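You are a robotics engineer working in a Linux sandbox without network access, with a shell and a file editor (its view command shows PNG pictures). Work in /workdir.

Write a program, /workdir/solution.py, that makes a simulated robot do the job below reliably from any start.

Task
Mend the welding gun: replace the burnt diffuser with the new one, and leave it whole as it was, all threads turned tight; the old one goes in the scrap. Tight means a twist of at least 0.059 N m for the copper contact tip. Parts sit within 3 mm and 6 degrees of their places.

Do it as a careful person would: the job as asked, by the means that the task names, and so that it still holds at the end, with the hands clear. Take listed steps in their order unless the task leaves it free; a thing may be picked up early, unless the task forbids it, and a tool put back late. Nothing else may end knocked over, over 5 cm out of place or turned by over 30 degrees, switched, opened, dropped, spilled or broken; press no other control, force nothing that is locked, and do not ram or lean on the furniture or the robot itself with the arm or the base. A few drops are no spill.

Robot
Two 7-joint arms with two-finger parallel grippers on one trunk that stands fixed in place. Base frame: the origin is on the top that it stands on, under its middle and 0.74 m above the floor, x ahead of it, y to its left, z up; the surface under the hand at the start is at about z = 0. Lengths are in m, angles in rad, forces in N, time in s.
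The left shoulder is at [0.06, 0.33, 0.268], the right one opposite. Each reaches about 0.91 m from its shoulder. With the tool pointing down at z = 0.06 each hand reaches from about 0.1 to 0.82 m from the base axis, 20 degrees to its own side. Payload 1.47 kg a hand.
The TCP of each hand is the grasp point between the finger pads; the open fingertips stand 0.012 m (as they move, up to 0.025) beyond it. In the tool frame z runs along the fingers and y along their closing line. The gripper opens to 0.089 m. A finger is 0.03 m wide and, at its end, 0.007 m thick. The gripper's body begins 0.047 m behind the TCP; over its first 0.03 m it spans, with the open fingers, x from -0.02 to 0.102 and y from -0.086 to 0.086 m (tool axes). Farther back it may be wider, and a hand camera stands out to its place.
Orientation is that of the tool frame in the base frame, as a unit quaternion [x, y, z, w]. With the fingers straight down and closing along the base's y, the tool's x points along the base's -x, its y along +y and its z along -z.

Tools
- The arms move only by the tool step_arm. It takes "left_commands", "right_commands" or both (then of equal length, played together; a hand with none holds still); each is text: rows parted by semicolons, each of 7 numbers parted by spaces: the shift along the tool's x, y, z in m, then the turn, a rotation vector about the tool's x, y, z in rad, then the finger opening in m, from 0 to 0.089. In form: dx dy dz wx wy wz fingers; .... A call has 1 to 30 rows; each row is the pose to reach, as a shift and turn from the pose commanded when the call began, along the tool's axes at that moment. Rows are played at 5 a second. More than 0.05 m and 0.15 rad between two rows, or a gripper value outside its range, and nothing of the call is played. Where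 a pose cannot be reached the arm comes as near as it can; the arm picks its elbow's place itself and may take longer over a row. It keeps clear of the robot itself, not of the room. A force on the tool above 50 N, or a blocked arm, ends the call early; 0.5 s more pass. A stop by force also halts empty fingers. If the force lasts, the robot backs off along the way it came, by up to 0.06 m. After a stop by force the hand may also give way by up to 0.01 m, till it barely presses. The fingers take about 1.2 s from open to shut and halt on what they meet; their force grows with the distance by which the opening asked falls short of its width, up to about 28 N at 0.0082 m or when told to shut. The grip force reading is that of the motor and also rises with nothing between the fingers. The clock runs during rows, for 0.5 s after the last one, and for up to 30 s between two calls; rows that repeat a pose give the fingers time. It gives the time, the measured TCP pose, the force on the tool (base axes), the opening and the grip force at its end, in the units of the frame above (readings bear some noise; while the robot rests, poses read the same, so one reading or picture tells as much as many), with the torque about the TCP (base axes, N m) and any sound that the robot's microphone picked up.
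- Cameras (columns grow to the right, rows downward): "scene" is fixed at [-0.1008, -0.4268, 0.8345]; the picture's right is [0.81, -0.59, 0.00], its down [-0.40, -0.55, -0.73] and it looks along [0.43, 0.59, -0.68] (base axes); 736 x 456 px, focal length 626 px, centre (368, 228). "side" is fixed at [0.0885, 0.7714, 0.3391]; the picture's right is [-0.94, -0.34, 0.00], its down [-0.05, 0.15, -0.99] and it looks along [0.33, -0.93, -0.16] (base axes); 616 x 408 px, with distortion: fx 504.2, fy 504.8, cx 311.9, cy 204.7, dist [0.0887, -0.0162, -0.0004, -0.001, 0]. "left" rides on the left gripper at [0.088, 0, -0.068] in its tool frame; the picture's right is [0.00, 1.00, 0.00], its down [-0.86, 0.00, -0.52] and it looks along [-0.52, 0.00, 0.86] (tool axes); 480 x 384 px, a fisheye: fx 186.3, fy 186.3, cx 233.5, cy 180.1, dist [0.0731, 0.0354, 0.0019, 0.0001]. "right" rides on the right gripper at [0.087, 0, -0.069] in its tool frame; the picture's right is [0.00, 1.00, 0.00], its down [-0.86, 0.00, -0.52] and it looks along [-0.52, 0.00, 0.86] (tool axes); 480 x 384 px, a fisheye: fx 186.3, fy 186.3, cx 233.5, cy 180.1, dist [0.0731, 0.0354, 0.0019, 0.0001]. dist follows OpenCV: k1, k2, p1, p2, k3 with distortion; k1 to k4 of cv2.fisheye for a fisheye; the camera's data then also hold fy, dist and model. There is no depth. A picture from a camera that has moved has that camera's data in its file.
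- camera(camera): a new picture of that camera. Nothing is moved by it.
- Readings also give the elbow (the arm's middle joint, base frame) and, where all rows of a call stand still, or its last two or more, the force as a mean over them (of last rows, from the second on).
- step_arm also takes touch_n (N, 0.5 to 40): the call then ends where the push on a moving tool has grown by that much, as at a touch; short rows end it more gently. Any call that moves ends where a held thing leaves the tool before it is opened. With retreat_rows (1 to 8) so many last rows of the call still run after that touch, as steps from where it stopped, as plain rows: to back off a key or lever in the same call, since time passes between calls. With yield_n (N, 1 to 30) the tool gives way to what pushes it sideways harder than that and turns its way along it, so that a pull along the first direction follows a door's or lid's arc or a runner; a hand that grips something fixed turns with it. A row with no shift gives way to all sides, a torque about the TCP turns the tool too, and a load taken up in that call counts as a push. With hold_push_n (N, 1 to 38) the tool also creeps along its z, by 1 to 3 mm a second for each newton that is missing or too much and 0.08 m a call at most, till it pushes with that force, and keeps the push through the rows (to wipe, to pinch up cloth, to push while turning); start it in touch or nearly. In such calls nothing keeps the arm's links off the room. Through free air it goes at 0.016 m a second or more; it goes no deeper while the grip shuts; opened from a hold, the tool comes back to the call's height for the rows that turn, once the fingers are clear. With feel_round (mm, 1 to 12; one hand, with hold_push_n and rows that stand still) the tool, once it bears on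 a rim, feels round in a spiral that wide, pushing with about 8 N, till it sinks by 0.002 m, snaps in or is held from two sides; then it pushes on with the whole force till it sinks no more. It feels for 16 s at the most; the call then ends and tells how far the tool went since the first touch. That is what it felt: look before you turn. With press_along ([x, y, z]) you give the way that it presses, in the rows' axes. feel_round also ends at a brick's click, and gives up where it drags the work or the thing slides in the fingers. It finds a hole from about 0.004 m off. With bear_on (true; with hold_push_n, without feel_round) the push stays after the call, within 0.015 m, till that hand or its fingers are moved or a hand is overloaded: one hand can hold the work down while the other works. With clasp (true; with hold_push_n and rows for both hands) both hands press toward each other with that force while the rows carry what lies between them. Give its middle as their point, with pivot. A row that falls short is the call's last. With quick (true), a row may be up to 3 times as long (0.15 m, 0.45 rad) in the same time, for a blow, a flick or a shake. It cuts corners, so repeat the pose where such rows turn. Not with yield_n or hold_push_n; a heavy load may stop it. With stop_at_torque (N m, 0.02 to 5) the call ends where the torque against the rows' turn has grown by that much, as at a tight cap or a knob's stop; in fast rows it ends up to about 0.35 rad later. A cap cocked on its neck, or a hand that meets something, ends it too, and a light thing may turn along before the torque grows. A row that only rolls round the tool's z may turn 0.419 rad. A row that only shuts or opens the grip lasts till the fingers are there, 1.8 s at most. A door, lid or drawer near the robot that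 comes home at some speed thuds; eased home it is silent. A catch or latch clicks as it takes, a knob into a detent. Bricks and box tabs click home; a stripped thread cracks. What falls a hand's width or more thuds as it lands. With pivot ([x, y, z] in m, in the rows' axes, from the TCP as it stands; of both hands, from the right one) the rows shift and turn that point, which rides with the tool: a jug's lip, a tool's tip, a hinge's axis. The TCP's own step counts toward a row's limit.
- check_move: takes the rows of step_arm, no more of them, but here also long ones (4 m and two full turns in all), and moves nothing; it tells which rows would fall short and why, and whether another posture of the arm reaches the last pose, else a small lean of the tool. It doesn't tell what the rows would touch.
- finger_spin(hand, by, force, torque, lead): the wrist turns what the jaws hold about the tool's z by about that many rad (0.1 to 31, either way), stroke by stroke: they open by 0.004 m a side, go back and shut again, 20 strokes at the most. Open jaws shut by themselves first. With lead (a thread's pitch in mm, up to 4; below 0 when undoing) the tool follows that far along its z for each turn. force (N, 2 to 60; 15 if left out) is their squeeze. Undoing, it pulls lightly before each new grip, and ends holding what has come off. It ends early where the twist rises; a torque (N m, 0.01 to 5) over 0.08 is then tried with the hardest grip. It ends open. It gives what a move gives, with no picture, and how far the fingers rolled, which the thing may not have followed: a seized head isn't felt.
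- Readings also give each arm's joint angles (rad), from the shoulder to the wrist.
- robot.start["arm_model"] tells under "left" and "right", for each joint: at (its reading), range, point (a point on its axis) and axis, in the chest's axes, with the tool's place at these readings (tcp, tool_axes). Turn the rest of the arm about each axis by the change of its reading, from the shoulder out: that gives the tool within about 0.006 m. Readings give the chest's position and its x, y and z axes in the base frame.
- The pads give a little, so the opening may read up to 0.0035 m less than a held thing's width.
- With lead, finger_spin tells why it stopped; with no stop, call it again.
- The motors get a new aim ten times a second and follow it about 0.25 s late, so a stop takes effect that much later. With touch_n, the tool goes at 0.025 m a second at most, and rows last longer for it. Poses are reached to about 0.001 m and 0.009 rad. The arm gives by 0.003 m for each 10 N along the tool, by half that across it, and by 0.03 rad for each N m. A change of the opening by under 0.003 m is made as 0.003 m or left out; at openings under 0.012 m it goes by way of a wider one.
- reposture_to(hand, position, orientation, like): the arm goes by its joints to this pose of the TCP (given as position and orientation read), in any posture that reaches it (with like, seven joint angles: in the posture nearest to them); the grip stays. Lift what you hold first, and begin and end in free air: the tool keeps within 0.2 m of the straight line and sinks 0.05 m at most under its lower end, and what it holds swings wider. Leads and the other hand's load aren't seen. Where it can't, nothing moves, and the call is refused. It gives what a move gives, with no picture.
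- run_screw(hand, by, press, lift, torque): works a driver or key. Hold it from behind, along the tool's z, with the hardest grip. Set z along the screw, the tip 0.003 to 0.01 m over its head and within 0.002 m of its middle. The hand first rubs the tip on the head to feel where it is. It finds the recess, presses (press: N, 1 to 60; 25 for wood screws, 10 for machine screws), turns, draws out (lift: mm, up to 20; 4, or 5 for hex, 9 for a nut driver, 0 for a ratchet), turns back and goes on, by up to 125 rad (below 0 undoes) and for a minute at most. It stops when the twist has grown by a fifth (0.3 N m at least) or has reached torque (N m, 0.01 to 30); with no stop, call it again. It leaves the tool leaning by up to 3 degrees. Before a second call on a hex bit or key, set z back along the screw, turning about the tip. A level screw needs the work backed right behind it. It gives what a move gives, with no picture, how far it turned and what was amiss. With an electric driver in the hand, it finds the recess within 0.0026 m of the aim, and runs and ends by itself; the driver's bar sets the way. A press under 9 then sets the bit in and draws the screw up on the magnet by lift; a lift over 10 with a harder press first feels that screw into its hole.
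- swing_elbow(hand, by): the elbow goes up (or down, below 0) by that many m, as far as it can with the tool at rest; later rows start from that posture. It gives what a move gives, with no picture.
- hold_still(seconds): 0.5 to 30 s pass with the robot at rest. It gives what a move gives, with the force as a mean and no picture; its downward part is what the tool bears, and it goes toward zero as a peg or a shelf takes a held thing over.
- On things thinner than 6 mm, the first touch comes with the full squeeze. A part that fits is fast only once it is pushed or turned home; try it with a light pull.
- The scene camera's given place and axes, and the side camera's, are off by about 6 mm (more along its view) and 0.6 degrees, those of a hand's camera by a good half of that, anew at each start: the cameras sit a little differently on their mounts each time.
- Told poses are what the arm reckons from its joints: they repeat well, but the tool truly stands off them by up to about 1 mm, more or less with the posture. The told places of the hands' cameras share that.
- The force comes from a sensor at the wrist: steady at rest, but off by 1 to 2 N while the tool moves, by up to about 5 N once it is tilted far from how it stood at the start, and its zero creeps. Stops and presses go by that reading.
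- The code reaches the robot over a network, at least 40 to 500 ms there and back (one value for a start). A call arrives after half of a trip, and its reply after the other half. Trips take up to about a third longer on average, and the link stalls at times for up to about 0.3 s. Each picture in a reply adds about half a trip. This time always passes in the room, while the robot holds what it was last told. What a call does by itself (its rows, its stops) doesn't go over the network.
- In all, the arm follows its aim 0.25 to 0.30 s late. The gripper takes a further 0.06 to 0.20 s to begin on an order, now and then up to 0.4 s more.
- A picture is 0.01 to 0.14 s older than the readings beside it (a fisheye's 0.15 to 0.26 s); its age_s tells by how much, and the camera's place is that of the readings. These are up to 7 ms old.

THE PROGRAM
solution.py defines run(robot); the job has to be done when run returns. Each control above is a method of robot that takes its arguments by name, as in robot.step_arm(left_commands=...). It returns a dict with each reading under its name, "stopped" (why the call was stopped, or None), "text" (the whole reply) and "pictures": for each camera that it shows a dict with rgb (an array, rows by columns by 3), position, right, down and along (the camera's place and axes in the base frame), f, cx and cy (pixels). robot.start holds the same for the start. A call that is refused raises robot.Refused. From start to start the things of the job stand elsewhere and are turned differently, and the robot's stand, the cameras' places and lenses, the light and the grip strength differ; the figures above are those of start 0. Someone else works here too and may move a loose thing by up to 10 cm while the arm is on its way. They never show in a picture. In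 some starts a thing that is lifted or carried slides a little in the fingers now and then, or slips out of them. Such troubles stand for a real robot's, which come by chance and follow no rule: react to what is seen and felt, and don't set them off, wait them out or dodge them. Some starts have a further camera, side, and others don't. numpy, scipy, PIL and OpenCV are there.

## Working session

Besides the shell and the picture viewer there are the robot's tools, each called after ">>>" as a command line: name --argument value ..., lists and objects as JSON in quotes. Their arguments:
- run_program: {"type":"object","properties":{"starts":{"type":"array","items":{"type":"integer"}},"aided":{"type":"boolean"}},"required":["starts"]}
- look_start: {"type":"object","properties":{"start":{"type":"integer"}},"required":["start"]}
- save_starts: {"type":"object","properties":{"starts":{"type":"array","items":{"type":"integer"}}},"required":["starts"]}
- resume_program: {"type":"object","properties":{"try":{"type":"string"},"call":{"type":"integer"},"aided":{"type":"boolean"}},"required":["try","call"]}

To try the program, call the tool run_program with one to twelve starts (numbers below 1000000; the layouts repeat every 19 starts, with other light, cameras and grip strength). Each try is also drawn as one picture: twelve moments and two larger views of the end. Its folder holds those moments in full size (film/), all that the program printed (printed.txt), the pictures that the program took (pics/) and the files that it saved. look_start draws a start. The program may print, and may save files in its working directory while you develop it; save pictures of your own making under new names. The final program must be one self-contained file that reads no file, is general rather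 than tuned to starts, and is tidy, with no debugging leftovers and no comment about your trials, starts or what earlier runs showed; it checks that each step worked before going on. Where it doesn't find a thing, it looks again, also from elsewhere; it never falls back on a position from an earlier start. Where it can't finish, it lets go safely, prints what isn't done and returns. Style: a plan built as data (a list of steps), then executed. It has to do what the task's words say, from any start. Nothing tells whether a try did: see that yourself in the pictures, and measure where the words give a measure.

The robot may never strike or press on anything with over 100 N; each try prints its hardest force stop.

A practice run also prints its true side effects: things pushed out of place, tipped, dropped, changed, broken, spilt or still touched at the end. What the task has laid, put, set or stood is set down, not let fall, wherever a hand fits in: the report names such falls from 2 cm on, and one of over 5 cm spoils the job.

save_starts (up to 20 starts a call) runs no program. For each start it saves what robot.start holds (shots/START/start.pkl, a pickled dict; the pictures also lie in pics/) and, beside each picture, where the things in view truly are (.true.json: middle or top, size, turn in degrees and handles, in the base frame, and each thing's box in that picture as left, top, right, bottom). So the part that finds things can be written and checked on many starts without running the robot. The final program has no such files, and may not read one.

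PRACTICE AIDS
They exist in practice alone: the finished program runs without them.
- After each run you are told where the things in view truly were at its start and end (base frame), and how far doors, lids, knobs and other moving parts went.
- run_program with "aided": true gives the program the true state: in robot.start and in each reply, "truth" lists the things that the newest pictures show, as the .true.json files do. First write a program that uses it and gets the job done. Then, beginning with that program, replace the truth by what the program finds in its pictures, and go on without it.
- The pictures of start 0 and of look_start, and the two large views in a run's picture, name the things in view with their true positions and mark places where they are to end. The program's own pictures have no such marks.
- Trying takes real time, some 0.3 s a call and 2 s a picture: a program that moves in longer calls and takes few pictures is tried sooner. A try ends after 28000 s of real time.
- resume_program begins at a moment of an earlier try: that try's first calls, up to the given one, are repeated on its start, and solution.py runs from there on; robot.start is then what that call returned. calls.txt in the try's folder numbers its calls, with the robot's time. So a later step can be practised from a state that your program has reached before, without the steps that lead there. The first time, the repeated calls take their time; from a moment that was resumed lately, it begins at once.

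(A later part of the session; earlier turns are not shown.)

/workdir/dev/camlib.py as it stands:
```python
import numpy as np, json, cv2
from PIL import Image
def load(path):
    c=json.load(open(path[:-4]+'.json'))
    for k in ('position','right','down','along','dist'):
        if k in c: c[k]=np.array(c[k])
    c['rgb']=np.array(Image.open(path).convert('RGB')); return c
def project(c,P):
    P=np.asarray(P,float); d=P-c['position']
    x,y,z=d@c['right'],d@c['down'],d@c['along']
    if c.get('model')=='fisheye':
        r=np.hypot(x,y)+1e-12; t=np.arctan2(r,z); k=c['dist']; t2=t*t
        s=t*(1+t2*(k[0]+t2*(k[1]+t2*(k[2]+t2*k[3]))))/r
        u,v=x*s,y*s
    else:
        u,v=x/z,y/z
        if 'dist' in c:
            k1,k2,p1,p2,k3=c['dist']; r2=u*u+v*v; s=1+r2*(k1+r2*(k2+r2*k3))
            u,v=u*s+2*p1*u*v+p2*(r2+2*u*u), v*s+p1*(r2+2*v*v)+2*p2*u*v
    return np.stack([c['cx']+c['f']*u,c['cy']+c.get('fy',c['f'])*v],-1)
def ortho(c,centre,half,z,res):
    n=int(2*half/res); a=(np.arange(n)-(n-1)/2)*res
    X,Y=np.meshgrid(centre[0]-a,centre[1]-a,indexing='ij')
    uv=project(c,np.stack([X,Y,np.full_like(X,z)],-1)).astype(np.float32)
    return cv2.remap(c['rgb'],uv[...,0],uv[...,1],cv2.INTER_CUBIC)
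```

```bash
cd /workdir; ls runs; cat runs/*_start12/printed.txt | cut -c1-260; head -30 runs/*_start1/printed.txt | cut -c1-200;  head -30 runs/*_start2/printed.txt | cut -c1-160
```

```text
002_start0
003_start0
004_start0
005_start0
006_start0
007_start0
008_start0
009_start1
009_start12
009_start2
gun [0.225 0.05  0.134] diff [0.05 0.18 0.01]
left -90 0.7s left hand would fall short: row 2, 3 (row 2: the arm would meet the robot's body; short by 0.033 m and 0.0 rad; no clear posture reaches the last pose from here; it does with the tool turned by [0.262, 0.0, 0.0] rad about the base axes)
left -60 0.5s left hand would fall short: row 3 (row 3: joint 2, 4 at its end (1 is at the shoulder); short by 0.056 m and 0.0 rad; no clear posture reaches the last pose from here; it does with the tool turned by [0.227, 0.122, 0.0] rad about the base axes)
left -30 0.4s left hand would fall short: row 3 (row 3: joint 2, 4 at its end (1 is at the shoulder); short by 0.056 m and 0.0 rad; another posture of the arm reaches the last pose)
left 0 0.4s left hand would fall short: row 3 (row 3: joint 2, 4 at its end (1 is at the shoulder); short by 0.056 m and 0.0 rad; another posture of the arm reaches the last pose)
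left 30 0.4s left hand would fall short: row 3 (row 3: joint 2, 4 at its end (1 is at the shoulder); short by 0.056 m and 0.0 rad; another posture of the arm reaches the last pose)
left 60 0.5s left hand would fall short: row 3 (row 3: joint 2, 4 at its end (1 is at the shoulder); short by 0.056 m and 0.0 rad; another posture of the arm reaches the last pose)
left 90 0.6s left hand would fall short: row 3 (row 3: joint 2, 4 at its end (1 is at the shoulder); short by 0.056 m and 0.0 rad; another posture of the arm reaches the last pose)
left 120 0.6s left hand would fall short: row 3 (row 3: joint 2, 4 at its end (1 is at the shoulder); short by 0.056 m and 0.0 rad; another posture of the arm reaches the last pose)
left 150 0.7s left hand would fall short: row 3 (row 3: joint 2, 4 at its end (1 is at the shoulder); short by 0.056 m and 0.0 rad; another posture of the arm reaches the last pose)
left 180 0.7s left hand would fall short: row 3 (row 3: joint 2, 4 at its end (1 is at the shoulder); short by 0.056 m and 0.0 rad; another posture of the arm reaches the last pose)
left 210 0.8s left hand would fall short: row 3 (row 3: joint 2, 4 at its end (1 is at the shoulder); short by 0.056 m and 0.0 rad; another posture of the arm reaches the last pose)
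left 240 0.8s left hand would fall short: row 3 (row 3: the arm would meet the robot's body; short by 0.181 m and 0.0 rad; no clear posture reaches the last pose from here; it does with the tool turned by [0.14, 0.227, 0.0] rad about the base axes)
left 270 0.9s left hand would fall short: row 2, 3 (row 2: the arm would meet the robot's body; short by 0.023 m and 0.0 rad; no clear posture reaches the last pose from here; it does with the tool turned by [0.262, 0.0, 0.0] rad about the base axes)
left 300 1.0s left hand would fall short: row 2, 3 (row 2: the arm would meet the robot's body; short by 0.041 m and 0.0 rad; no clear posture reaches the last pose from here; it does with the tool turned by [0.227, 0.122, 0.0] rad about the base axes)
right 90 0.6s right hand would fall short: row 2, 3 (row 2: joint 1, 7 at its end (1 is at the shoulder); short by 0.069 m and 0.0 rad; another posture of the arm reaches the last pose)
right 60 0.2s every row is in reach
right 30 0.4s right hand would fall short: row 2, 3 (row 2: the arm would meet the other arm; short by 0.01 m and 0.0 rad; another posture of the arm reaches the last pose)
right 0 0.4s right hand would fall short: row 2, 3 (row 2: the arm would meet the other arm; short by 0.01 m and 0.0 rad; another posture of the arm reaches the last pose)
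right -30 0.4s right hand would fall short: row 2, 3 (row 2: the arm would meet the other arm; short by 0.013 m and 0.0 rad; another posture of the arm reaches the last pose)
right -60 0.5s right hand would fall short: row 2, 3 (row 2: the arm would meet the other arm; short by 0.034 m and 0.0 rad; no clear posture reaches the last pose from here; it does with the tool turned by [0.227, 0.122, 0.0] rad about the base axes)
right -90 0.5s right hand would fall short: row 2, 3 (row 2: the arm would meet the other arm; short by 0.028 m and 0.0 rad; no clear posture reaches the last pose from here; it does with the tool turned by [0.262, 0.0, 0.0] rad about the base axes)
right -120 0.6s right hand would fall short: row 3 (row 3: the arm would meet the other arm; short by 0.18 m and 0.0 rad; no clear posture reaches the last pose from here; it does with the tool turned by [0.14, 0.227, 0.0] rad about the base axes)
right -150 0.7s right hand would fall short: row 2, 3 (row 2: the arm would meet the other arm; short by 0.01 m and 0.0 rad; another posture of the arm reaches the last pose)
right -180 0.7s right hand would fall short: row 2, 3 (row 2: the arm would meet the other arm; short by 0.01 m and 0.0 rad; another posture of the arm reaches the last pose)
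right -210 0.2s every row is in reach
right -240 0.2s every row is in reach
right -270 0.9s every row is in reach
right -300 0.9s right hand would fall short: row 2, 3 (row 2: the arm would meet the robot's body; short by 0.04 m and 0.0 rad; another posture of the arm reaches the last pose)
[-3.8 -4.  -5.7] [ 1.7 -0.8  0.9] [ 1.3 -0.8  0.5] [ 0.002 -0.002 -0.002]
[ -3.1 -16.1  -3.2] [ 1.  -0.2  1.3] [ 0.9 -0.2  1.1] [ 0.002 -0.002 -0.002]
[-39.3  28.2   6.5] [ 1.4 -0.4  1.2] [ 1.2 -0.8  1.1] [ 0.002 -0.002 -0.002]
[ 38.1 -18.5  -0.5] [ 1.4 -1.   0.6] [ 1.1 -1.2  1. ] [ 0.002 -0.002 -0.002]
[69.8 -6.1 10.9] [ 0.9 -0.1  1.2] [ 1.1 -0.2  0.8] [ 0.002  0.    -0.004]
[ 22.1 -16.2   2.8] [1.3 0.2 1.1] [1.2 0.1 0.7] [ 0.002  0.    -0.004]
[-0.8  2.1  0.1] [ 1.3 -0.2  0.6] [ 1.3 -0.3  0.7] [ 0.002  0.    -0.004]
[-2.7 -1.3 -0.2] [0.3 0.1 1.4] [0.3 0.1 1.2] [ 0.002  0.    -0.004]
[-1.8  0.2  0.5] [ 1.2 -0.2  0.7] [ 1.  -0.2  0.8] [ 0.002  0.    -0.004]
[ 1.8 -0.9 -0.1] [0.7 0.1 0.5] [0.8 0.1 0.5] [ 0.002  0.    -0.004]
[ 0.4 -0.1  0. ] [1.2 0.2 0.5] [1.2 0.2 0.5] [ 0.002  0.    -0.004]
[-0.2  0.1 -0. ] [1.  0.1 0.5] [1.  0.1 0.5] [ 0.002  0.    -0.004]
[ 0.3 -0.1 -0.1] [1.3 0.1 0.4] [1.3 0.1 0.4] [ 0.002  0.    -0.004]
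[-0.6 -0.5 -0.2] [ 0.5 -0.3  1.3] [ 0.5 -0.2  1.2] [ 0.002  0.    -0.004]
gun [0.225 0.    0.134] diff [ 0.086 -0.052  0.01 ]
left -90 0.6s left hand would fall short: row 3 (row 3: joint 1 at its end (1 is at the shoulder); short by 0.043 m and 0.0 rad; another posture of the arm reaches the last pose)
left -60 0.2s every row is in reach
left -30 0.4s left hand would fall short: row 3 (row 3: the arm would meet the robot's body; short by 0.102 m and 0.0 rad; no clear posture reaches the last pose from here; it does with the tool turne
left 0 0.2s every row is in reach
left 30 0.1s every row is in reach
left 60 0.5s left hand would fall short: row 3 (row 3: the arm would meet the robot's body; short by 0.018 m and 0.0 rad; no clear posture reaches the last pose from here; it does with the tool turned
left 90 0.2s every row is in reach
left 120 0.2s every row is in reach
left 150 0.2s every row is in reach
left 180 0.2s every row is in reach
left 210 0.2s every row is in reach
left 240 0.9s left hand would fall short: row 3 (row 3: the arm would meet the robot's body; short by 0.018 m and 0.0 rad; no clear posture reaches the last pose from here; it does with the tool turne
left 270 0.2s every row is in reach
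left 300 0.2s every row is in reach
right 90 0.2s every row is in reach
right 60 0.4s right hand would fall short: row 3 (row 3: the arm would meet the robot's body; short by 0.019 m and 0.0 rad; no clear posture reaches the last pose from here; it does with the tool turn
right 30 0.2s every row is in reach
right 0 0.1s every row is in reach
right -30 0.4s right hand would fall short: row 3 (row 3: the arm would meet the robot's body; short by 0.107 m and 0.0 rad; no clear posture reaches the last pose from here; it does with the tool tur
right -60 0.2s every row is in reach
right -90 0.3s every row is in reach
right -120 0.6s right hand would fall short: row 3 (row 3: the arm would meet the robot's body; short by 0.019 m and 0.0 rad; no clear posture reaches the last pose from here; it does with the tool tu
right -150 0.2s every row is in reach
right -180 0.2s every row is in reach
right -210 0.2s every row is in reach
right -240 0.2s every row is in reach
right -270 0.2s every row is in reach
right -300 1.0s right hand would fall short: row 3 (row 3: the arm would meet the robot's body; short by 0.022 m and 0.0 rad; no clear posture reaches the last pose from here; it does with the tool tu
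[-3.8 -3.9 -5.8] [-1.2  1.   0.2] [-1.2  0.9  0.3] [-0.002  0.     0.002]
gun [0.275 0.    0.134] diff [0.091 0.117 0.01 ]
left -90 0.3s every row is in reach
left -60 0.2s every row is in reach
left -30 0.1s every row is in reach
left 0 0.2s every row is in reach
left 30 0.2s every row is in reach
left 60 0.2s every row is in reach
left 90 0.2s every row is in reach
left 120 0.2s every row is in reach
left 150 0.2s every row is in reach
left 180 0.2s every row is in reach
left 210 0.2s every row is in reach
left 240 0.2s every row is in reach
left 270 0.2s every row is in reach
left 300 1.0s left hand would fall short: row 3 (row 3: the arm would meet the robot's body; short by 0.071 m and 0.0 rad; another posture of the arm reaches th
right 90 0.5s right hand would fall short: row 3 (row 3: joint 1, 7 at its end (1 is at the shoulder); short by 0.137 m and 0.0 rad; another posture of the arm 
right 60 0.2s every row is in reach
right 30 0.2s every row is in reach
right 0 0.2s every row is in reach
right -30 0.2s every row is in reach
right -60 0.2s every row is in reach
right -90 0.3s every row is in reach
right -120 0.2s every row is in reach
right -150 0.2s every row is in reach
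right -180 0.2s every row is in reach
right -210 0.2s every row is in reach
right -240 0.2s every row is in reach
right -270 0.9s every row is in reach
right -300 1.0s right hand would fall short: row 3 (row 3: the arm would meet the robot's body; short by 0.035 m and 0.0 rad; another posture of the arm reaches
[-3.8 -3.9 -5.8] [-0.2  0.5 -0.4] [-0.1  0.4 -0.4] [0. 0. 0.]
```

```bash
cd /workdir; cat > dev/geo.py <<'EOF'
import sys; sys.path.insert(0,'dev')
from camlib import *
def plane(c,org,ax,ay,nx,ny,res):
    X,Y=np.meshgrid(np.arange(nx)*res,np.arange(ny)*res)
    P=np.array(org)+X[...,None]*np.array(ax)+Y[...,None]*np.array(ay)
    uv=project(c,P).astype(np.float32)
    im=cv2.remap(c['rgb'],uv[...,0],uv[...,1],cv2.INTER_CUBIC)
    im=np.clip((im/255.)**0.7*255,0,255).astype(np.uint8)
    st=int(round(0.05/res))
    im[::st,::3]=(0,255,0); im[::3,::st]=(0,255,0)
    return im
if __name__=='__main__':
    a=plane(load('runs/002_start0/pics/003_left.png'),(0.5,0.2,0.005),(0,-1,0),(-1,0,0),700,700,0.05/70)
    b=plane(load('shots/1/pics/000_scene.png'),(0.225,0.05,0.2),(0,-1,0),(0,0,-1),700,350,0.05/100)
    import glob
    c=plane(load('shots/6/pics/000_scene.png'),(0.2,0,0.25),(-1,0,0),(0,0,-1),350,350,0.05/60)
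    d=plane(load('shots/2/pics/000_side.png'),(0.2,0,0.25),(-1,0,0),(0,0,-1),350,350,0.05/60)
    Image.fromarray(np.hstack([a,np.vstack([b,np.hstack([c,d])])])).save('view/a.png')
EOF
python3 dev/geo.py
```

```text
(no output)
```

View /workdir/view/a.png

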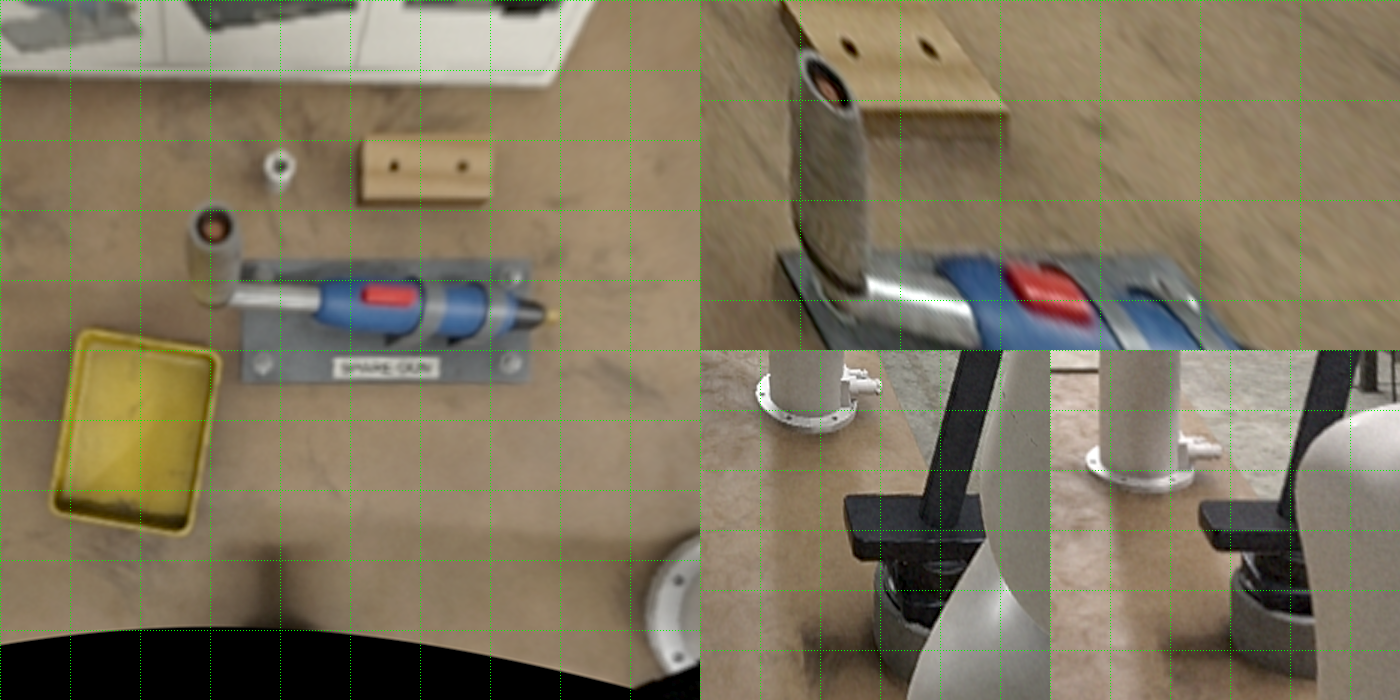

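```bash
cd /workdir; cat > dev/aided1.py <<'EOF'
import numpy as np, time
from scipy.spatial.transform import Rotation
from scipy.spatial import cKDTree
LOG=open('log.txt','w')
def log(*a): print(*a,file=LOG,flush=True)
SAFE_Z=0.245
def wrap(a): return (a+np.pi)%(2*np.pi)-np.pi
def axes(yaw,lean=0.0): return Rotation.from_euler('ZY',[yaw,np.pi+lean]).as_matrix()
class Slipped(Exception): pass
class Hand:
    def __init__(s,robot,side):
        s.robot,s.side=robot,side; s.base=np.array([0.06,0.33 if side=='left' else -0.33])
        s.read(robot.start); s.aim_p,s.aim_R=s.p,s.R; s.opening=0.089; s.load=None
    def read(s,r):
        s.r=r; h=s.side
        s.p=np.array(r[h+'_position']); s.R=Rotation.from_quat(r[h+'_orientation']).as_matrix()
        s.F=np.array(r[h+'_force']); s.M=np.array(r[h+'_moment']); s.w=r[h+'_grip_width']
        s.yaw=np.arctan2(-s.R[0,1],s.R[1,1])
        if r.get('heard') or r['stopped']: log('   ',h,r['t'],s.p,s.w,'heard',r.get('heard'),'stopped',(r['stopped'] or '')[:130])
    def text(s,poses,opening):
        return ';'.join(' '.join(f'{v:.5f}' for v in (*(s.aim_R.T@(p-s.aim_p)),*Rotation.from_matrix(s.aim_R.T@R).as_rotvec(),opening)) for p,R in poses)
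    def play(s,poses,opening=None,free=True,**kw):
        if opening is not None: s.opening=opening
        s.read(s.robot.step_arm(**{s.side+'_commands':s.text(poses,s.opening)},**kw))
        s.aim_p,s.aim_R=poses[-1]
        k=1.0 if s.r['stopped'] or np.linalg.norm(s.p-s.aim_p)>0.004 and free else 0.35*free
        s.aim_p=s.aim_p+k*(s.p-s.aim_p)
        s.aim_R=s.aim_R@Rotation.from_rotvec(k*Rotation.from_matrix(s.aim_R.T@s.R).as_rotvec()).as_matrix()
        if s.load and (s.w<0.005 or 'left the' in (s.r['stopped'] or '') ):
            raise Slipped(s.load)
    def az(s,p): return np.arctan2(p[1]-s.base[1],p[0]-s.base[0])
    def turn_to(s,p,yaw):
        r0=(s.yaw-s.az(s.p))%(2*np.pi); r1=(yaw-s.az(p))%(2*np.pi)
        return r1-r0+wrap(s.az(p)-s.az(s.p))
    def move(s,p,yaw=None,opening=None,step=0.035,hold=0,**kw):
        p=np.array(p,float); turn=0 if yaw is None else s.turn_to(p,yaw)
        if yaw is not None and abs(wrap(yaw-s.yaw))<0.05: turn=wrap(yaw-s.yaw)
        y0=s.yaw if yaw is not None else np.arctan2(-s.aim_R[0,1],s.aim_R[1,1])
        n=max(1,int(np.ceil(max(np.linalg.norm(p-s.aim_p)/step,abs(turn)/0.135))))
        poses=[(s.aim_p+(p-s.aim_p)*k/n,axes(y0+turn*k/n)) for k in list(range(1,n+1))+[n]*hold]
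        size=20 if abs(turn)>2.7 else 30
        for i in range(0,len(poses),size):
            s.play(poses[i:i+size],opening,**kw)
            if s.r['stopped']: break
    def rise(s,z,**kw): s.move([*s.aim_p[:2],z],**kw)
    def travel(s,p,yaw,opening=None):
        if s.p[2]<SAFE_Z-0.002: s.rise(SAFE_Z)
        s.move([p[0],p[1],max(p[2],SAFE_Z)],yaw,opening)
        if p[2]<SAFE_Z: s.move(p)
    def grip(s,opening): s.play([(s.aim_p,s.aim_R)]*2,opening,free=False)
    def touch(s,z,n=3,step=0.002):
        s.rise(z,step=step,touch_n=n); return bool(s.r['stopped'])
    def feel(s,push=6,width=5):
        s.play([(s.aim_p,s.aim_R)]*3,hold_push_n=push,feel_round=width); s.aim_p,s.aim_R=s.p,s.R
    def spin(s,by,**kw):
        s.read(s.robot.finger_spin(hand=s.side,by=by,lead=np.sign(by),**kw)); s.aim_p,s.aim_R=s.p,s.R
        s.opening=0.0 if 'held' in (s.r['stopped'] or '') else s.w
    def reaches(s,p,yaw,opening):
        R=s.aim_R; w=-s.turn_to(p,yaw)
        rows=[[*(R.T@(np.array(q)-s.aim_p)),0,0,w,opening] for q in ([p[0],p[1],SAFE_Z],p)]
        r=s.robot.check_move(**{s.side+'_commands':';'.join(' '.join(f'{v:.5f}' for v in row) for row in rows)})
        return 'every row is in reach' in r['text']
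def box(c,size,yaw=0,res=0.008):
    g=np.stack(np.meshgrid(*[np.linspace(-v/2,v/2,max(2,int(v/res)+1)) for v in size]),-1).reshape(-1,3)
    return g@Rotation.from_euler('z',yaw).as_matrix().T+c
def hand_points(w):
    out=[box([0,0,-0.11],[0.08,0.125,0.126]),box([0.088,0,-0.075],[0.045,0.04,0.05])]
    for sg in (-1,1):
        out+=[box([0,sg*(w/2+0.004),0.008],[0.03,0.008,0.034]),box([0,sg*(w/2+0.02),-0.028],[0.03,0.04,0.04])]
    return np.vstack(out)
def run(robot):
    t0=time.time()
    H={h:Hand(robot,h) for h in ('left','right')}; L,R=H['left'],H['right']
    known={}
    def see(cam,tag=''):
        r=robot.camera(camera=cam); T={t['name']:t for t in r['truth']}; 
        for k,t in T.items():
            c=t.get('centre',t.get('top'))
            if k in known and np.linalg.norm(np.array(c)-known[k].get('centre',known[k].get('top')))>0.004 and k in ('scrap','leaflet','tip rest'): log('MOVED',k,known[k],t)
        known.update(T)
        import json
        with open('truths.jsonl','a') as f: f.write(json.dumps(dict(cam=cam,tag=tag,pos=r['pictures'][cam]['position'].tolist(),truth=r['truth'],tcp=H[cam].p.tolist() if cam in H else None,R=H[cam].R.tolist() if cam in H else None,w=H[cam].w if cam in H else None))+'\n')
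        return T
    known.update({t['name']:t for t in robot.start['truth']})
    def at(n): return np.array(known[n].get('centre',known[n].get('top')))
    def inhand(h,n,tag):
        T=see(h.side,'held '+n+' '+tag)
        if n in T: log(tag,n,'in hand',(h.R.T@(at(n)-h.p)*1e3).round(1),'tilt',T[n]['tilt'],'w',h.w)
        else: log(tag,n,'unseen',h.w)
    def park(h): h.travel([0.33,0.42 if h is L else -0.42,0.36],0.0)
    g=at('gas nozzle'); g[2]=0
    def obstacles():
        o=[box(g+[0,0,.085],[.026,.026,.17]),box(g+[0,-.06,.05],[.04,.12,.1]),box(g+[0,-.18,.04],[.044,.12,.08]),box([0,0,.045],[.1,.1,.09]),box([-.005,0,.1],[.16,.055,.03]),
           box([.06,.33,.15],[.12,.12,.3]),box([.06,-.33,.15],[.12,.12,.3]),box(at('tip rest')+[0,0,.016],[.044,.09,.05])]
        t=known['scrap']; b=box([0,0,.0125],[.13,.1,.025]); b=b[(abs(b[:,0])>.06)|(abs(b[:,1])>.045)]
        o.append(b@Rotation.from_euler('z',np.radians(t['yaw'])).as_matrix().T+at('scrap')*[1,1,0])
        if 'leaflet' in known:
            t=known['leaflet']; b=box([0,0,0],[.42,.193,0]); b[:,2]=(b[:,1]+.0965)/.193*.265
            o.append(b@Rotation.from_euler('z',np.radians(t['yaw'])).as_matrix().T+at('leaflet')*[1,1,0])
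        if at('gas nozzle')[2]<0.05: o.append(box(at('gas nozzle'),[.026,.026,.072]))
        return cKDTree(np.vstack(o))
    def choose(p,w,hands):
        tree=obstacles(); hp=hand_points(w); c=[]
        for h in hands:
            for yaw in np.radians(np.arange(0,360,15)):
                if abs(wrap(yaw-h.az(p)))<0.35: continue
                clear=min(tree.query(hp@axes(yaw).T+p+[0,0,dz],distance_upper_bound=0.03)[0].min() for dz in (0,.04,.08))
                c.append((-min(clear,0.025)*100+abs(wrap(yaw))*0.1+(h is not hands[0])*0.5,h.side,yaw,clear))
        for _,side,yaw,clear in sorted(c):
            if H[side].reaches(p,yaw,w): log('choose',p,side,np.degrees(yaw).round(),clear); return H[side],yaw
        raise RuntimeError('unreachable')
    def calib(h):
        sg=1 if h is L else -1
        for yaw,z in ((0,.30),(0,.21),(90,.21),(180,.21),(180,.30),(270,.21)):
            h.move(g+[0,0,max(z,h.p[2])],np.radians(yaw*sg),0.089); h.move(g+[0,0,z],hold=1); see(h.side,'calib')
    try:
        park(L); calib(R); park(R); calib(L)
        L.travel([0.15,0.1,0.30],0.0); see('left','survey')
        L.travel(g+[0,0,.2],0.0,0.045); L.move(g+[0,0,.15],hold=1); see('left','before nozzle'); L.grip(0); L.load='gas nozzle'
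        F=0
        for i in range(14):
            L.rise(L.aim_p[2]+.002,free=False); F=min(F,L.F[2])
            if L.p[2]>.163: break
        log('pull',F); L.rise(.235,step=.015); inhand(L,'gas nozzle','lifted')
        tree=obstacles(); best=None
        for x in np.arange(.15,.42,.02):
            for y in np.arange(-.1,.3,.02):
                q=np.array([x,y,.02]); c=min(tree.query(q)[0],np.linalg.norm(q-at('new diffuser'))-.04 if 'new diffuser' in known else 1,.07)-.05*np.linalg.norm(q-g)
                if np.linalg.norm(q[:2]-at('scrap')[:2])>.06 and np.linalg.norm(q[:2]-L.base)>.22 and (best is None or c>best[0]): best=(c,q)
        spot=best[1]*[1,1,0]; _,yn=choose(spot+[0,0,.052],.045,[L]); L.travel(spot+[0,0,.075],yn); inhand(L,'gas nozzle','over spot')
        L.touch(.04); pn=L.p; L.load=None; L.grip(.045); L.rise(.11); see('left','nozzle stands')
        L.travel(g+[0,0,.19],0.0,.03); see('left','tip on gun'); L.move(g+[0,0,.161])
        t1=time.time()
        for i in range(3):
            L.spin(-31); log('spin',L.r.get('fingers rolled'),L.r['t'],time.time()-t1,np.degrees(L.yaw))
            if L.opening==0: break
        L.load='copper contact tip'; L.rise(.2,step=.01); inhand(L,'copper contact tip','lifted')
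        hole=at('tip rest')*[1,1,0]+[0,.024,0]; _,yt=choose(hole+[0,0,.08],.03,[L]); L.travel(hole+[0,0,.07],yt); inhand(L,'copper contact tip','over rest')
        L.touch(.04)
        if L.p[2]>.049: L.feel()
        pt=L.p; log('tip in rest',pt); L.load=None; L.grip(.03); L.rise(.09); see('left','tip stands'); log(known['copper contact tip'])
        L.travel(g+[0,0,.18],0.0,.035); see('left','old on gun'); L.move(g+[0,0,.143]); L.grip(0); L.load='burnt diffuser'; F=0
        for i in range(4): L.rise(L.aim_p[2]+.002,free=False); F=min(F,L.F[2])
        log('pull old',F); L.rise(.18,step=.01); inhand(L,'burnt diffuser','lifted')
        h,y=choose(at('scrap')+[0,0,.03],.035,[L]); L.travel(at('scrap')+[0,0,.1],y); inhand(L,'burnt diffuser','over tray')
        L.move(at('scrap')+[0,0,.045]); L.touch(.025); L.load=None; L.grip(.035); L.rise(.1); see('left','old stands')
        for i in range(3):
            d=at('new diffuser'); h,y=choose(d+[0,0,.019],.035,[L,R])
            if h is R: park(L)
            h.travel(d+[0,0,.09],y,.035); see(h.side,'over new')
            if np.linalg.norm(at('new diffuser')-d)<.003: break
            log('MOVED new diffuser',d,at('new diffuser'))
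        h.move(d+[0,0,.019]); see(h.side,'around new'); h.grip(0); h.load='new diffuser'; h.rise(.08); inhand(h,'new diffuser','lifted')
        h.travel(g+[0,0,.175],0.0); inhand(h,'new diffuser','over gun'); h.touch(.138)
        if h.p[2]>.146: h.feel()
        log('new at',h.p); h.load=None; h.grip(.035); h.rise(.18); see(h.side,'new on gun'); log(known['new diffuser'])
        if h is R: park(R)
        L.travel(pt+[0,0,.04],yt,.03); see('left','over tip'); L.move(pt+[0,0,0]); L.grip(0); L.load='copper contact tip'; L.rise(.09,step=.01); inhand(L,'copper contact tip','lifted')
        L.travel(g+[0,0,.18],0.0); inhand(L,'copper contact tip','over gun'); L.touch(.16)
        if L.p[2]>.167: L.feel(5,4)
        log('tip at',L.p); L.load=None
        for i in range(3):
            L.spin(31,torque=0.12); log('spin',L.r.get('fingers rolled'),L.r['t'],np.degrees(L.yaw))
            if L.r['stopped']: break
        L.rise(.19); see('left','tip tight'); log(known['copper contact tip'])
        L.travel(pn+[0,0,.06],yn,.045); see('left','over nozzle'); log(known['gas nozzle']); L.move(at('gas nozzle')*[1,1,0]+[0,0,pn[2]]); L.grip(0); L.load='gas nozzle'; L.rise(.11); inhand(L,'gas nozzle','lifted')
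        L.travel(g+[0,0,.232],0.0); inhand(L,'gas nozzle','over gun'); L.touch(.15,4,.004); log('nozzle touch',L.p)
        for i in range(25):
            L.rise(L.aim_p[2]-.0015,free=False); log(L.p,L.F)
            if L.r.get('heard') or L.F[2]>42: break
        L.load=None; L.grip(.045); L.rise(.21); see('left','done'); log(known['gas nozzle'])
    except Slipped as e:
        log('SLIPPED',e); print('SLIPPED',e,L.r['t'])
        for i in range(3):
            see('scene'); see('left','slipped'); log(known[str(e)]); robot.hold_still(seconds=2)
    log('real',time.time()-t0)
EOF
cp dev/aided1.py solution.py
```

```text
(no output)
```

>>> run_program --starts '[0,1,2,3,4,5,6,7,12]' --aided true

```text
start 0: the program ran to its end; ended at 242 s after 106 calls; force stops 0; side effects: none; picture: runs/010_start0/film.png
truly, at the start (base frame, m): new diffuser middle [0.379, 0.004, 0.01], turned 100.0 degrees; copper contact tip middle [0.275, 0.05, 0.146], turned -90.0 degrees; gas nozzle middle [0.275, 0.05, 0.134], turned -90.0 degrees; scrap top [0.194, 0.104, 0.004], turned 170.0 degrees; tip rest middle [0.38, -0.1, 0.009], turned -90.0 degrees; leaflet middle [0.547, 0.015, 0.133], turned -91.0 degrees
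truly, at the end (base frame, m): new diffuser middle [0.379, 0.004, 0.01], turned 100.0 degrees; copper contact tip middle [0.381, -0.075, 0.03], turned 60.0 degrees; gas nozzle middle [0.35, 0.119, 0.036], turned 164.0 degrees; burnt diffuser middle [0.275, 0.05, 0.124], turned -90.0 degrees; scrap top [0.194, 0.104, 0.004], turned 170.0 degrees; tip rest middle [0.38, -0.1, 0.009], turned -90.0 degrees; scrap tray middle [0.194, 0.104, 0.013], turned 170.0 degrees; leaflet middle [0.547, 0.015, 0.133], turned -91.0 degrees
SLIPPED burnt diffuser 233.6

start 1: the program ran to its end; ended at 255 s after 106 calls; force stops 0; side effects: none; picture: runs/010_start1/film.png
truly, at the start (base frame, m): new diffuser middle [0.086, -0.052, 0.01], turned 109.0 degrees; copper contact tip middle [0.225, 0.0, 0.146], turned -90.0 degrees; gas nozzle middle [0.225, 0.0, 0.134], turned -90.0 degrees; scrap top [0.11, 0.102, 0.004], turned -88.0 degrees; tip rest middle [0.33, -0.15, 0.009], turned -90.0 degrees; leaflet middle [0.526, -0.012, 0.133], turned -84.0 degrees
truly, at the end (base frame, m): new diffuser middle [0.086, -0.052, 0.01], turned 109.0 degrees; copper contact tip middle [0.329, -0.125, 0.03], turned 60.0 degrees; gas nozzle middle [0.289, 0.06, 0.036], turned 149.0 degrees; burnt diffuser middle [0.225, 0.0, 0.124], turned -90.0 degrees; scrap top [0.11, 0.102, 0.004], turned -88.0 degrees; tip rest middle [0.33, -0.15, 0.009], turned -90.0 degrees; leaflet middle [0.526, -0.012, 0.133], turned -84.0 degrees; scrap tray middle [0.11, 0.102, 0.013], turned -88.0 degrees; welding wire carton middle [0.59, -0.46, 0.03], turned -94.0 degrees
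SLIPPED burnt diffuser 244.6

start 2: the program ran to its end; ended at 494 s after 186 calls; force stops 0; side effects: none; picture: runs/010_start2/film.png
truly, at the start (base frame, m): new diffuser middle [0.091, 0.117, 0.01], turned -92.0 degrees; copper contact tip middle [0.275, 0.0, 0.146], turned -90.0 degrees; gas nozzle middle [0.275, 0.0, 0.134], turned -90.0 degrees; scrap top [0.315, 0.167, 0.004], turned 89.0 degrees; scrap tray middle [0.315, 0.167, 0.013], turned 89.0 degrees; leaflet middle [0.568, -0.077, 0.133], turned -102.0 degrees; tip rest middle [0.38, -0.15, 0.009], turned -90.0 degrees
truly, at the end (base frame, m): new diffuser middle [0.225, 0.195, 0.009], turned 14.0 degrees; gas nozzle middle [0.276, 0.0, 0.138], turned -91.0 degrees; burnt diffuser middle [0.317, 0.166, 0.014], turned -91.0 degrees; scrap top [0.315, 0.167, 0.004], turned 89.0 degrees; scrap tray middle [0.315, 0.167, 0.013], turned 89.0 degrees; tip rest middle [0.38, -0.15, 0.009], turned -90.0 degrees; leaflet middle [0.568, -0.077, 0.133], turned -102.0 degrees

start 3: the program ran to its end; ended at 268 s after 127 calls; force stops 0; side effects: none; picture: runs/010_start3/film.png
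truly, at the start (base frame, m): new diffuser middle [0.227, 0.043, 0.01], turned -142.0 degrees; copper contact tip middle [0.175, -0.05, 0.146], turned -90.0 degrees; gas nozzle middle [0.175, -0.05, 0.134], turned -90.0 degrees; scrap top [0.185, 0.2, 0.004], turned -90.0 degrees; leaflet middle [0.486, -0.051, 0.133], turned -97.0 degrees; tip rest middle [0.28, -0.2, 0.009], turned -90.0 degrees; scrap tray middle [0.185, 0.2, 0.013], turned -90.0 degrees; tip dip tin middle [0.56, 0.35, 0.028], turned -78.0 degrees
truly, at the end (base frame, m): new diffuser middle [0.171, 0.036, 0.01], turned -142.0 degrees; copper contact tip middle [0.279, -0.176, 0.03], turned 90.0 degrees; gas nozzle middle [0.271, -0.059, 0.036], turned 105.0 degrees; burnt diffuser middle [0.185, 0.2, 0.014], turned -89.0 degrees; scrap top [0.185, 0.2, 0.004], turned -90.0 degrees; scrap tray middle [0.185, 0.2, 0.013], turned -90.0 degrees; tip rest middle [0.28, -0.2, 0.009], turned -90.0 degrees; leaflet middle [0.486, -0.051, 0.133], turned -97.0 degrees; welding wire carton middle [0.54, -0.51, 0.03], turned -94.0 degrees
SLIPPED new diffuser 259.7

start 4: the program ran to its end; ended at 472 s after 185 calls; force stops 0; side effects: none; picture: runs/010_start4/film.png
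truly, at the start (base frame, m): new diffuser middle [0.351, -0.089, 0.01], turned -155.0 degrees; copper contact tip middle [0.275, -0.05, 0.146], turned -90.0 degrees; gas nozzle middle [0.275, -0.05, 0.134], turned -90.0 degrees; scrap top [0.236, 0.117, 0.004], turned 151.0 degrees; tip rest middle [0.38, -0.2, 0.009], turned -90.0 degrees; leaflet middle [0.576, -0.048, 0.133], turned -93.0 degrees; scrap tray middle [0.236, 0.117, 0.013], turned 151.0 degrees
truly, at the end (base frame, m): new diffuser middle [0.275, -0.05, 0.124], turned 25.0 degrees; gas nozzle middle [0.276, -0.05, 0.138], turned -91.0 degrees; burnt diffuser middle [0.236, 0.117, 0.014], turned -60.0 degrees; scrap top [0.236, 0.117, 0.004], turned 151.0 degrees; scrap tray middle [0.236, 0.117, 0.013], turned 151.0 degrees; tip rest middle [0.38, -0.2, 0.009], turned -90.0 degrees; leaflet middle [0.576, -0.048, 0.133], turned -93.0 degrees

start 5: the program crashed; ended at 15 s after 11 calls; force stops 0; side effects: none; picture: runs/010_start5/film.png
truly, at the start (base frame, m): new diffuser middle [0.146, -0.022, 0.01], turned -135.0 degrees; copper contact tip middle [0.175, -0.1, 0.146], turned -90.0 degrees; gas nozzle middle [0.175, -0.1, 0.134], turned -90.0 degrees; scrap top [0.263, -0.073, 0.004], turned -44.0 degrees; leaflet middle [0.52, -0.134, 0.133], turned -87.0 degrees; scrap tray middle [0.263, -0.073, 0.013], turned -44.0 degrees; welding wire carton middle [0.54, -0.56, 0.03], turned -94.0 degrees; tip rest middle [0.28, -0.25, 0.009], turned -90.0 degrees
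truly, at the end (base frame, m): new diffuser middle [0.146, -0.022, 0.01], turned -135.0 degrees; copper contact tip middle [0.175, -0.1, 0.146], turned -90.0 degrees; gas nozzle middle [0.175, -0.1, 0.134], turned -90.0 degrees; scrap top [0.263, -0.073, 0.004], turned -44.0 degrees; scrap tray middle [0.263, -0.073, 0.013], turned -44.0 degrees; tip rest middle [0.28, -0.25, 0.009], turned -90.0 degrees; leaflet middle [0.52, -0.134, 0.133], turned -87.0 degrees; tip dip tin middle [0.56, 0.3, 0.028], turned -78.0 degrees
Traceback (most recent call last):
  File "solution.py", line 117, in run
    park(L); calib(R); park(R); calib(L)
             ~~~~~^^^
  File "solution.py", line 115, in calib
    h.move(g+[0,0,max(z,h.p[2])],np.radians(yaw*sg),0.089); h.move(g+[0,0,z],hold=1); see(h.side,'calib')
    ~~~~~~^^^^^^^^^^^^^^^^^^^^^^^^^^^^^^^^^^^^^^^^^^^^^^^^
  File "solution.py", line 43, in move
    s.play(poses[i:i+size],opening,**kw)
    ~~~~~~^^^^^^^^^^^^^^^^^^^^^^^^^^^^^^
  File "solution.py", line 24, in play
    s.read(s.robot.step_arm(**{s.side+'_commands':s.text(poses,s.opening)},**kw))
           ~~~~~~~~~~~~~~~~^^^^^^^^^^^^^^^^^^^^^^^^^^^^^^^^^^^^^^^^^^^^^^^^^^^^^
Refused: row 1 steps farther than a row can; nothing moved

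start 6: the program ran to its end; ended at 457 s after 172 calls; force stops 0; side effects: none; picture: runs/010_start6/film.png
truly, at the start (base frame, m): new diffuser middle [0.421, -0.037, 0.01], turned -26.0 degrees; copper contact tip middle [0.275, -0.05, 0.146], turned -90.0 degrees; gas nozzle middle [0.275, -0.05, 0.134], turned -90.0 degrees; scrap top [0.218, 0.147, 0.004], turned 173.0 degrees; leaflet middle [0.573, -0.038, 0.133], turned -97.0 degrees; scrap tray middle [0.218, 0.147, 0.013], turned 173.0 degrees; tip rest middle [0.38, -0.2, 0.009], turned -90.0 degrees
truly, at the end (base frame, m): new diffuser middle [0.275, -0.05, 0.124], turned -13.0 degrees; gas nozzle middle [0.277, -0.05, 0.135], turned -91.0 degrees; burnt diffuser middle [0.219, 0.148, 0.014], turned -30.0 degrees; scrap top [0.218, 0.147, 0.004], turned 173.0 degrees; tip rest middle [0.38, -0.2, 0.009], turned -90.0 degrees; scrap tray middle [0.218, 0.147, 0.013], turned 173.0 degrees; leaflet middle [0.573, -0.038, 0.133], turned -97.0 degrees

start 7: the program ran to its end; ended at 486 s after 190 calls; force stops 0; side effects: none; picture: runs/010_start7/film.png
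truly, at the start (base frame, m): new diffuser middle [0.162, -0.053, 0.01], turned 119.0 degrees; copper contact tip middle [0.225, -0.1, 0.146], turned -90.0 degrees; gas nozzle middle [0.225, -0.1, 0.134], turned -90.0 degrees; scrap top [0.284, 0.053, 0.004], turned 100.0 degrees; tip rest middle [0.33, -0.25, 0.009], turned -90.0 degrees; leaflet middle [0.506, -0.032, 0.133], turned -91.0 degrees; scrap tray middle [0.284, 0.053, 0.013], turned 100.0 degrees
truly, at the end (base frame, m): new diffuser middle [0.225, -0.1, 0.124], turned 178.0 degrees; copper contact tip middle [0.225, -0.1, 0.146], turned -19.0 degrees; gas nozzle middle [0.226, -0.1, 0.134], turned -97.0 degrees; burnt diffuser middle [0.285, 0.053, 0.014], turned -90.0 degrees; scrap top [0.284, 0.053, 0.004], turned 100.0 degrees; scrap tray middle [0.284, 0.053, 0.013], turned 100.0 degrees; tip rest middle [0.33, -0.25, 0.009], turned -90.0 degrees; leaflet middle [0.506, -0.032, 0.133], turned -91.0 degrees; welding wire carton middle [0.59, -0.56, 0.03], turned -94.0 degrees

start 12: the program crashed; ended at 274 s after 120 calls; force stops 0; side effects: none; picture: runs/010_start12/film.png
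truly, at the start (base frame, m): new diffuser middle [0.05, 0.18, 0.01], turned -100.0 degrees; copper contact tip middle [0.225, 0.05, 0.146], turned -90.0 degrees; gas nozzle middle [0.225, 0.05, 0.134], turned -90.0 degrees; scrap top [0.312, 0.12, 0.004], turned -143.0 degrees; leaflet middle [0.554, 0.007, 0.133], turned -95.0 degrees; tip rest middle [0.33, -0.1, 0.009], turned -90.0 degrees; scrap tray middle [0.312, 0.12, 0.013], turned -143.0 degrees
truly, at the end (base frame, m): new diffuser middle [0.05, 0.18, 0.01], turned -100.0 degrees; copper contact tip middle [0.33, -0.076, 0.03], turned 60.0 degrees; gas nozzle middle [0.151, 0.1, 0.036], turned -105.0 degrees; burnt diffuser middle [0.312, 0.12, 0.014], turned -87.0 degrees; scrap top [0.312, 0.12, 0.004], turned -143.0 degrees; scrap tray middle [0.312, 0.12, 0.013], turned -143.0 degrees; tip rest middle [0.33, -0.1, 0.009], turned -90.0 degrees; leaflet middle [0.554, 0.007, 0.133], turned -95.0 degrees; welding wire carton middle [0.59, -0.41, 0.03], turned -94.0 degrees
Traceback (most recent call last):
  File "solution.py", line 148, in run
    d=at('new diffuser'); h,y=choose(d+[0,0,.019],.035,[L,R])
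                              ~~~~~~^^^^^^^^^^^^^^^^^^^^^^^^^
  File "solution.py", line 110, in choose
    if H[side].reaches(p,yaw,w): log('choose',p,side,np.degrees(yaw).round(),clear); return H[side],yaw
       ~~~~~~~~~~~~~~~^^^^^^^^^
  File "solution.py", line 61, in reaches
    r=s.robot.check_move(**{s.side+'_commands':';'.join(' '.join(f'{v:.5f}' for v in row) for row in rows)})
Refused: -7.33038 is not a number from -6.98132 to 6.98132
```

```bash
cd /workdir; short(){ sed -e "s/stopped in row [0-9]* (left hand): the force on the tool changed.*/TOUCH/; s/heard None//; s/; the commanded pose.*//; s/'size.*'yaw'/yaw/" $1 | cut -c1-170; }; for s in 0 1 3; do echo == $s; short runs/010_start$s/log.txt | tail -9; done; echo == 2;  short runs/010_start2/log.txt
```

```text
== 0
over rest copper contact tip in hand [ 0.3 -0.9 13.9] tilt 1 w 0.0139
    left 223.3 [ 0.3809 -0.0755  0.0439] 0.0139  stopped TOUCH
tip in rest [ 0.3809 -0.0755  0.0439]
{'name': 'copper contact tip', 'centre': [0.381, -0.075, 0.03], yaw: 60.0, 'tilt': 0, 'foot_top_z': [0.01, 0.05]}
SLIPPED burnt diffuser
{'name': 'burnt diffuser', 'centre': [0.275, 0.05, 0.124], yaw: -90.0, 'tilt': 0, 'foot_top_z': [0.114, 0.134]}
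{'name': 'burnt diffuser', 'centre': [0.275, 0.05, 0.124], yaw: -90.0, 'tilt': 0, 'foot_top_z': [0.114, 0.134]}
{'name': 'burnt diffuser', 'centre': [0.275, 0.05, 0.124], yaw: -90.0, 'tilt': 0, 'foot_top_z': [0.114, 0.134]}
real 175.92601704597473
== 1
over rest copper contact tip in hand [ 1.2 -0.2 13.3] tilt 1 w 0.014
    left 233.6 [ 0.3299 -0.1256  0.0436] 0.014  stopped TOUCH
tip in rest [ 0.3299 -0.1256  0.0436]
{'name': 'copper contact tip', 'centre': [0.329, -0.125, 0.03], yaw: 60.0, 'tilt': 0, 'foot_top_z': [0.01, 0.05]}
SLIPPED burnt diffuser
{'name': 'burnt diffuser', 'centre': [0.225, 0.0, 0.124], yaw: -90.0, 'tilt': 0, 'foot_top_z': [0.114, 0.134]}
{'name': 'burnt diffuser', 'centre': [0.225, 0.0, 0.124], yaw: -90.0, 'tilt': 0, 'foot_top_z': [0.114, 0.134]}
{'name': 'burnt diffuser', 'centre': [0.225, 0.0, 0.124], yaw: -90.0, 'tilt': 0, 'foot_top_z': [0.114, 0.134]}
real 177.82933568954468
== 3
choose [0.185 0.2   0.034] left 0.0 0.01865550261391469
over tray burnt diffuser in hand [ 0.6 -0.7 18.5] tilt 0 w 0.0189
    left 248.1 [0.185  0.2001 0.033 ] 0.0189  stopped TOUCH
choose [0.227 0.043 0.029] left 330.0 0.026390449297370874
SLIPPED new diffuser
{'name': 'new diffuser', 'centre': [0.171, 0.036, 0.01], yaw: -142.0, 'tilt': 0, 'foot_top_z': [0.0, 0.02]}
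{'name': 'new diffuser', 'centre': [0.171, 0.036, 0.01], yaw: -142.0, 'tilt': 0, 'foot_top_z': [0.0, 0.02]}
{'name': 'new diffuser', 'centre': [0.171, 0.036, 0.01], yaw: -142.0, 'tilt': 0, 'foot_top_z': [0.0, 0.02]}
real 194.59204745292664
== 2
    left 82.6 [0.2749 0.0003 0.1637] 0.026 heard pop stopped 
pull -17.7
lifted gas nozzle in hand [ 0.1  0.2 15.9] tilt 0 w 0.026
choose [0.19  0.04  0.052] left 330.0 inf
over spot gas nozzle in hand [ 0.1 -0.4 15.8] tilt 0 w 0.026
    left 94.4 [0.1899 0.0405 0.0524] 0.026  stopped TOUCH
spin -17.279 168.4 47.679433822631836 -89.83877967638273
    left 212.8 [0.2744 0.0003 0.1692] 0.014  stopped it has come off its thread and is still held
spin -9.599 212.8 79.00673460960388 -79.85934984857676
lifted copper contact tip in hand [-0.3 -0.2 14.7] tilt 1 w 0.014
choose [ 0.38  -0.126  0.08 ] left 0.0 0.005418486873657619
over rest copper contact tip in hand [-0.4  0.2 14.4] tilt 1 w 0.014
    left 231.8 [ 0.3804 -0.1264  0.0442] 0.014  stopped TOUCH
tip in rest [ 0.3804 -0.1264  0.0442]
{'name': 'copper contact tip', 'centre': [0.38, -0.127, 0.03], yaw: 90.0, 'tilt': 0, 'foot_top_z': [0.01, 0.05]}
pull old -0.2
lifted burnt diffuser in hand [-1.3 -0.4 19.1] tilt 0 w 0.0188
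choose [0.315 0.167 0.034] left 0.0 0.018672457310817833
over tray burnt diffuser in hand [-0.7 -0.1 19. ] tilt 0 w 0.0188
    left 258.5 [0.3159 0.1665 0.033 ] 0.0188  stopped TOUCH
choose [0.091 0.117 0.029] left 255.0 inf
lifted new diffuser in hand [ 0.7  0.  19.2] tilt 0 w 0.0184
over gun new diffuser in hand [ 1.7 -0.2 19. ] tilt 0 w 0.0184
    left 294.9 [ 0.2751 -0.      0.1633] 0.0184  stopped TOUCH
new at [0.2744 0.0052 0.1635]
{'name': 'new diffuser', 'centre': [0.225, 0.197, 0.01], yaw: 15.0, 'tilt': 93, 'foot_top_z': [-0.002, 0.022]}
lifted copper contact tip in hand [-0.4 -1.  12.9] tilt 0 w 0.014
over gun copper contact tip in hand [-0.2 -0.4 13.5] tilt 0 w 0.014
    left 335.8 [2.749e-01 1.000e-04 1.641e-01] 0.014  stopped TOUCH
tip at [2.749e-01 1.000e-04 1.641e-01]
spin 17.104 398.3 -81.24109408422451
    left 443.7 [0.275  0.001  0.1612] 0.0224  stopped the twist at the wrist rose to the torque asked for
spin 7.645 443.7 56.10414589684151
{'name': 'copper contact tip', 'centre': [0.275, 0.0, 0.146], yaw: 89.0, 'tilt': 0, 'foot_top_z': [0.126, 0.166]}
{'name': 'gas nozzle', 'centre': [0.19, 0.04, 0.036], yaw: -121.0, 'tilt': 0, 'foot_top_z': [0.0, 0.072]}
lifted gas nozzle in hand [ 0.8  0.1 16.5] tilt 0 w 0.026
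over gun gas nozzle in hand [ 1.  -0.2 15.9] tilt 0 w 0.026
    left 465.2 [2.751e-01 1.000e-04 1.628e-01] 0.026  stopped TOUCH
nozzle touch [2.751e-01 1.000e-04 1.628e-01]
[0.2751 0.     0.1625] [0.  1.  2.7]
[ 0.275  -0.      0.1615] [-0.7  2.   5.4]
[ 0.275  -0.      0.1611] [-1.   2.9  7.3]
[ 2.751e-01 -2.000e-04  1.605e-01] [-1.4  3.8  9.9]
[ 0.2749 -0.      0.1577] [-0.7  2.5  5.5]
[2.75e-01 1.00e-04 1.57e-01] [-1.   2.8  7.2]
[ 0.275  -0.      0.1561] [-1.6  4.1 10.2]
[ 0.2751 -0.      0.1559] [-2.   4.6 11.7]
[ 2.757e-01 -1.000e-04  1.553e-01] [-2.1  6.1 15.2]
[ 2.761e-01 -1.000e-04  1.548e-01] [-1.7  6.1 17.1]
[ 0.2764 -0.0005  0.1541] [-0.7  7.5 18.7]
[ 0.2767 -0.0004  0.1528] [-1.3  8.  18.7]
[ 2.771e-01 -2.000e-04  1.513e-01] [-1.2  7.8 18.8]
[ 2.770e-01 -2.000e-04  1.507e-01] [-0.7  6.7 19. ]
[ 2.771e-01 -1.000e-04  1.482e-01] [-1.8  8.  19.1]
[ 2.770e-01 -2.000e-04  1.469e-01] [ 0.7  8.2 19.4]
[ 0.2769 -0.      0.145 ] [-0.3  9.2 19.5]
[0.277  0.     0.1444] [ 0.5  8.3 19.5]
[ 0.277  -0.0003  0.1424] [-0.7  9.5 19.9]
[ 2.770e-01 -1.000e-04  1.402e-01] [-0.4  8.8 20. ]
[0.2771 0.     0.1393] [-0.4  8.8 20. ]
[0.2772 0.     0.1376] [ 0.2  8.1 20.2]
[2.772e-01 1.000e-04 1.364e-01] [-0.8  9.5 20.4]
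[ 2.771e-01 -1.000e-04  1.340e-01] [-1.   9.7 20.3]
[0.2773 0.     0.1325] [-0.3  8.9 18.8]
{'name': 'gas nozzle', 'centre': [0.276, 0.0, 0.138], yaw: -91.0, 'tilt': 1, 'foot_top_z': [0.102, 0.174]}
real 363.88245725631714
```

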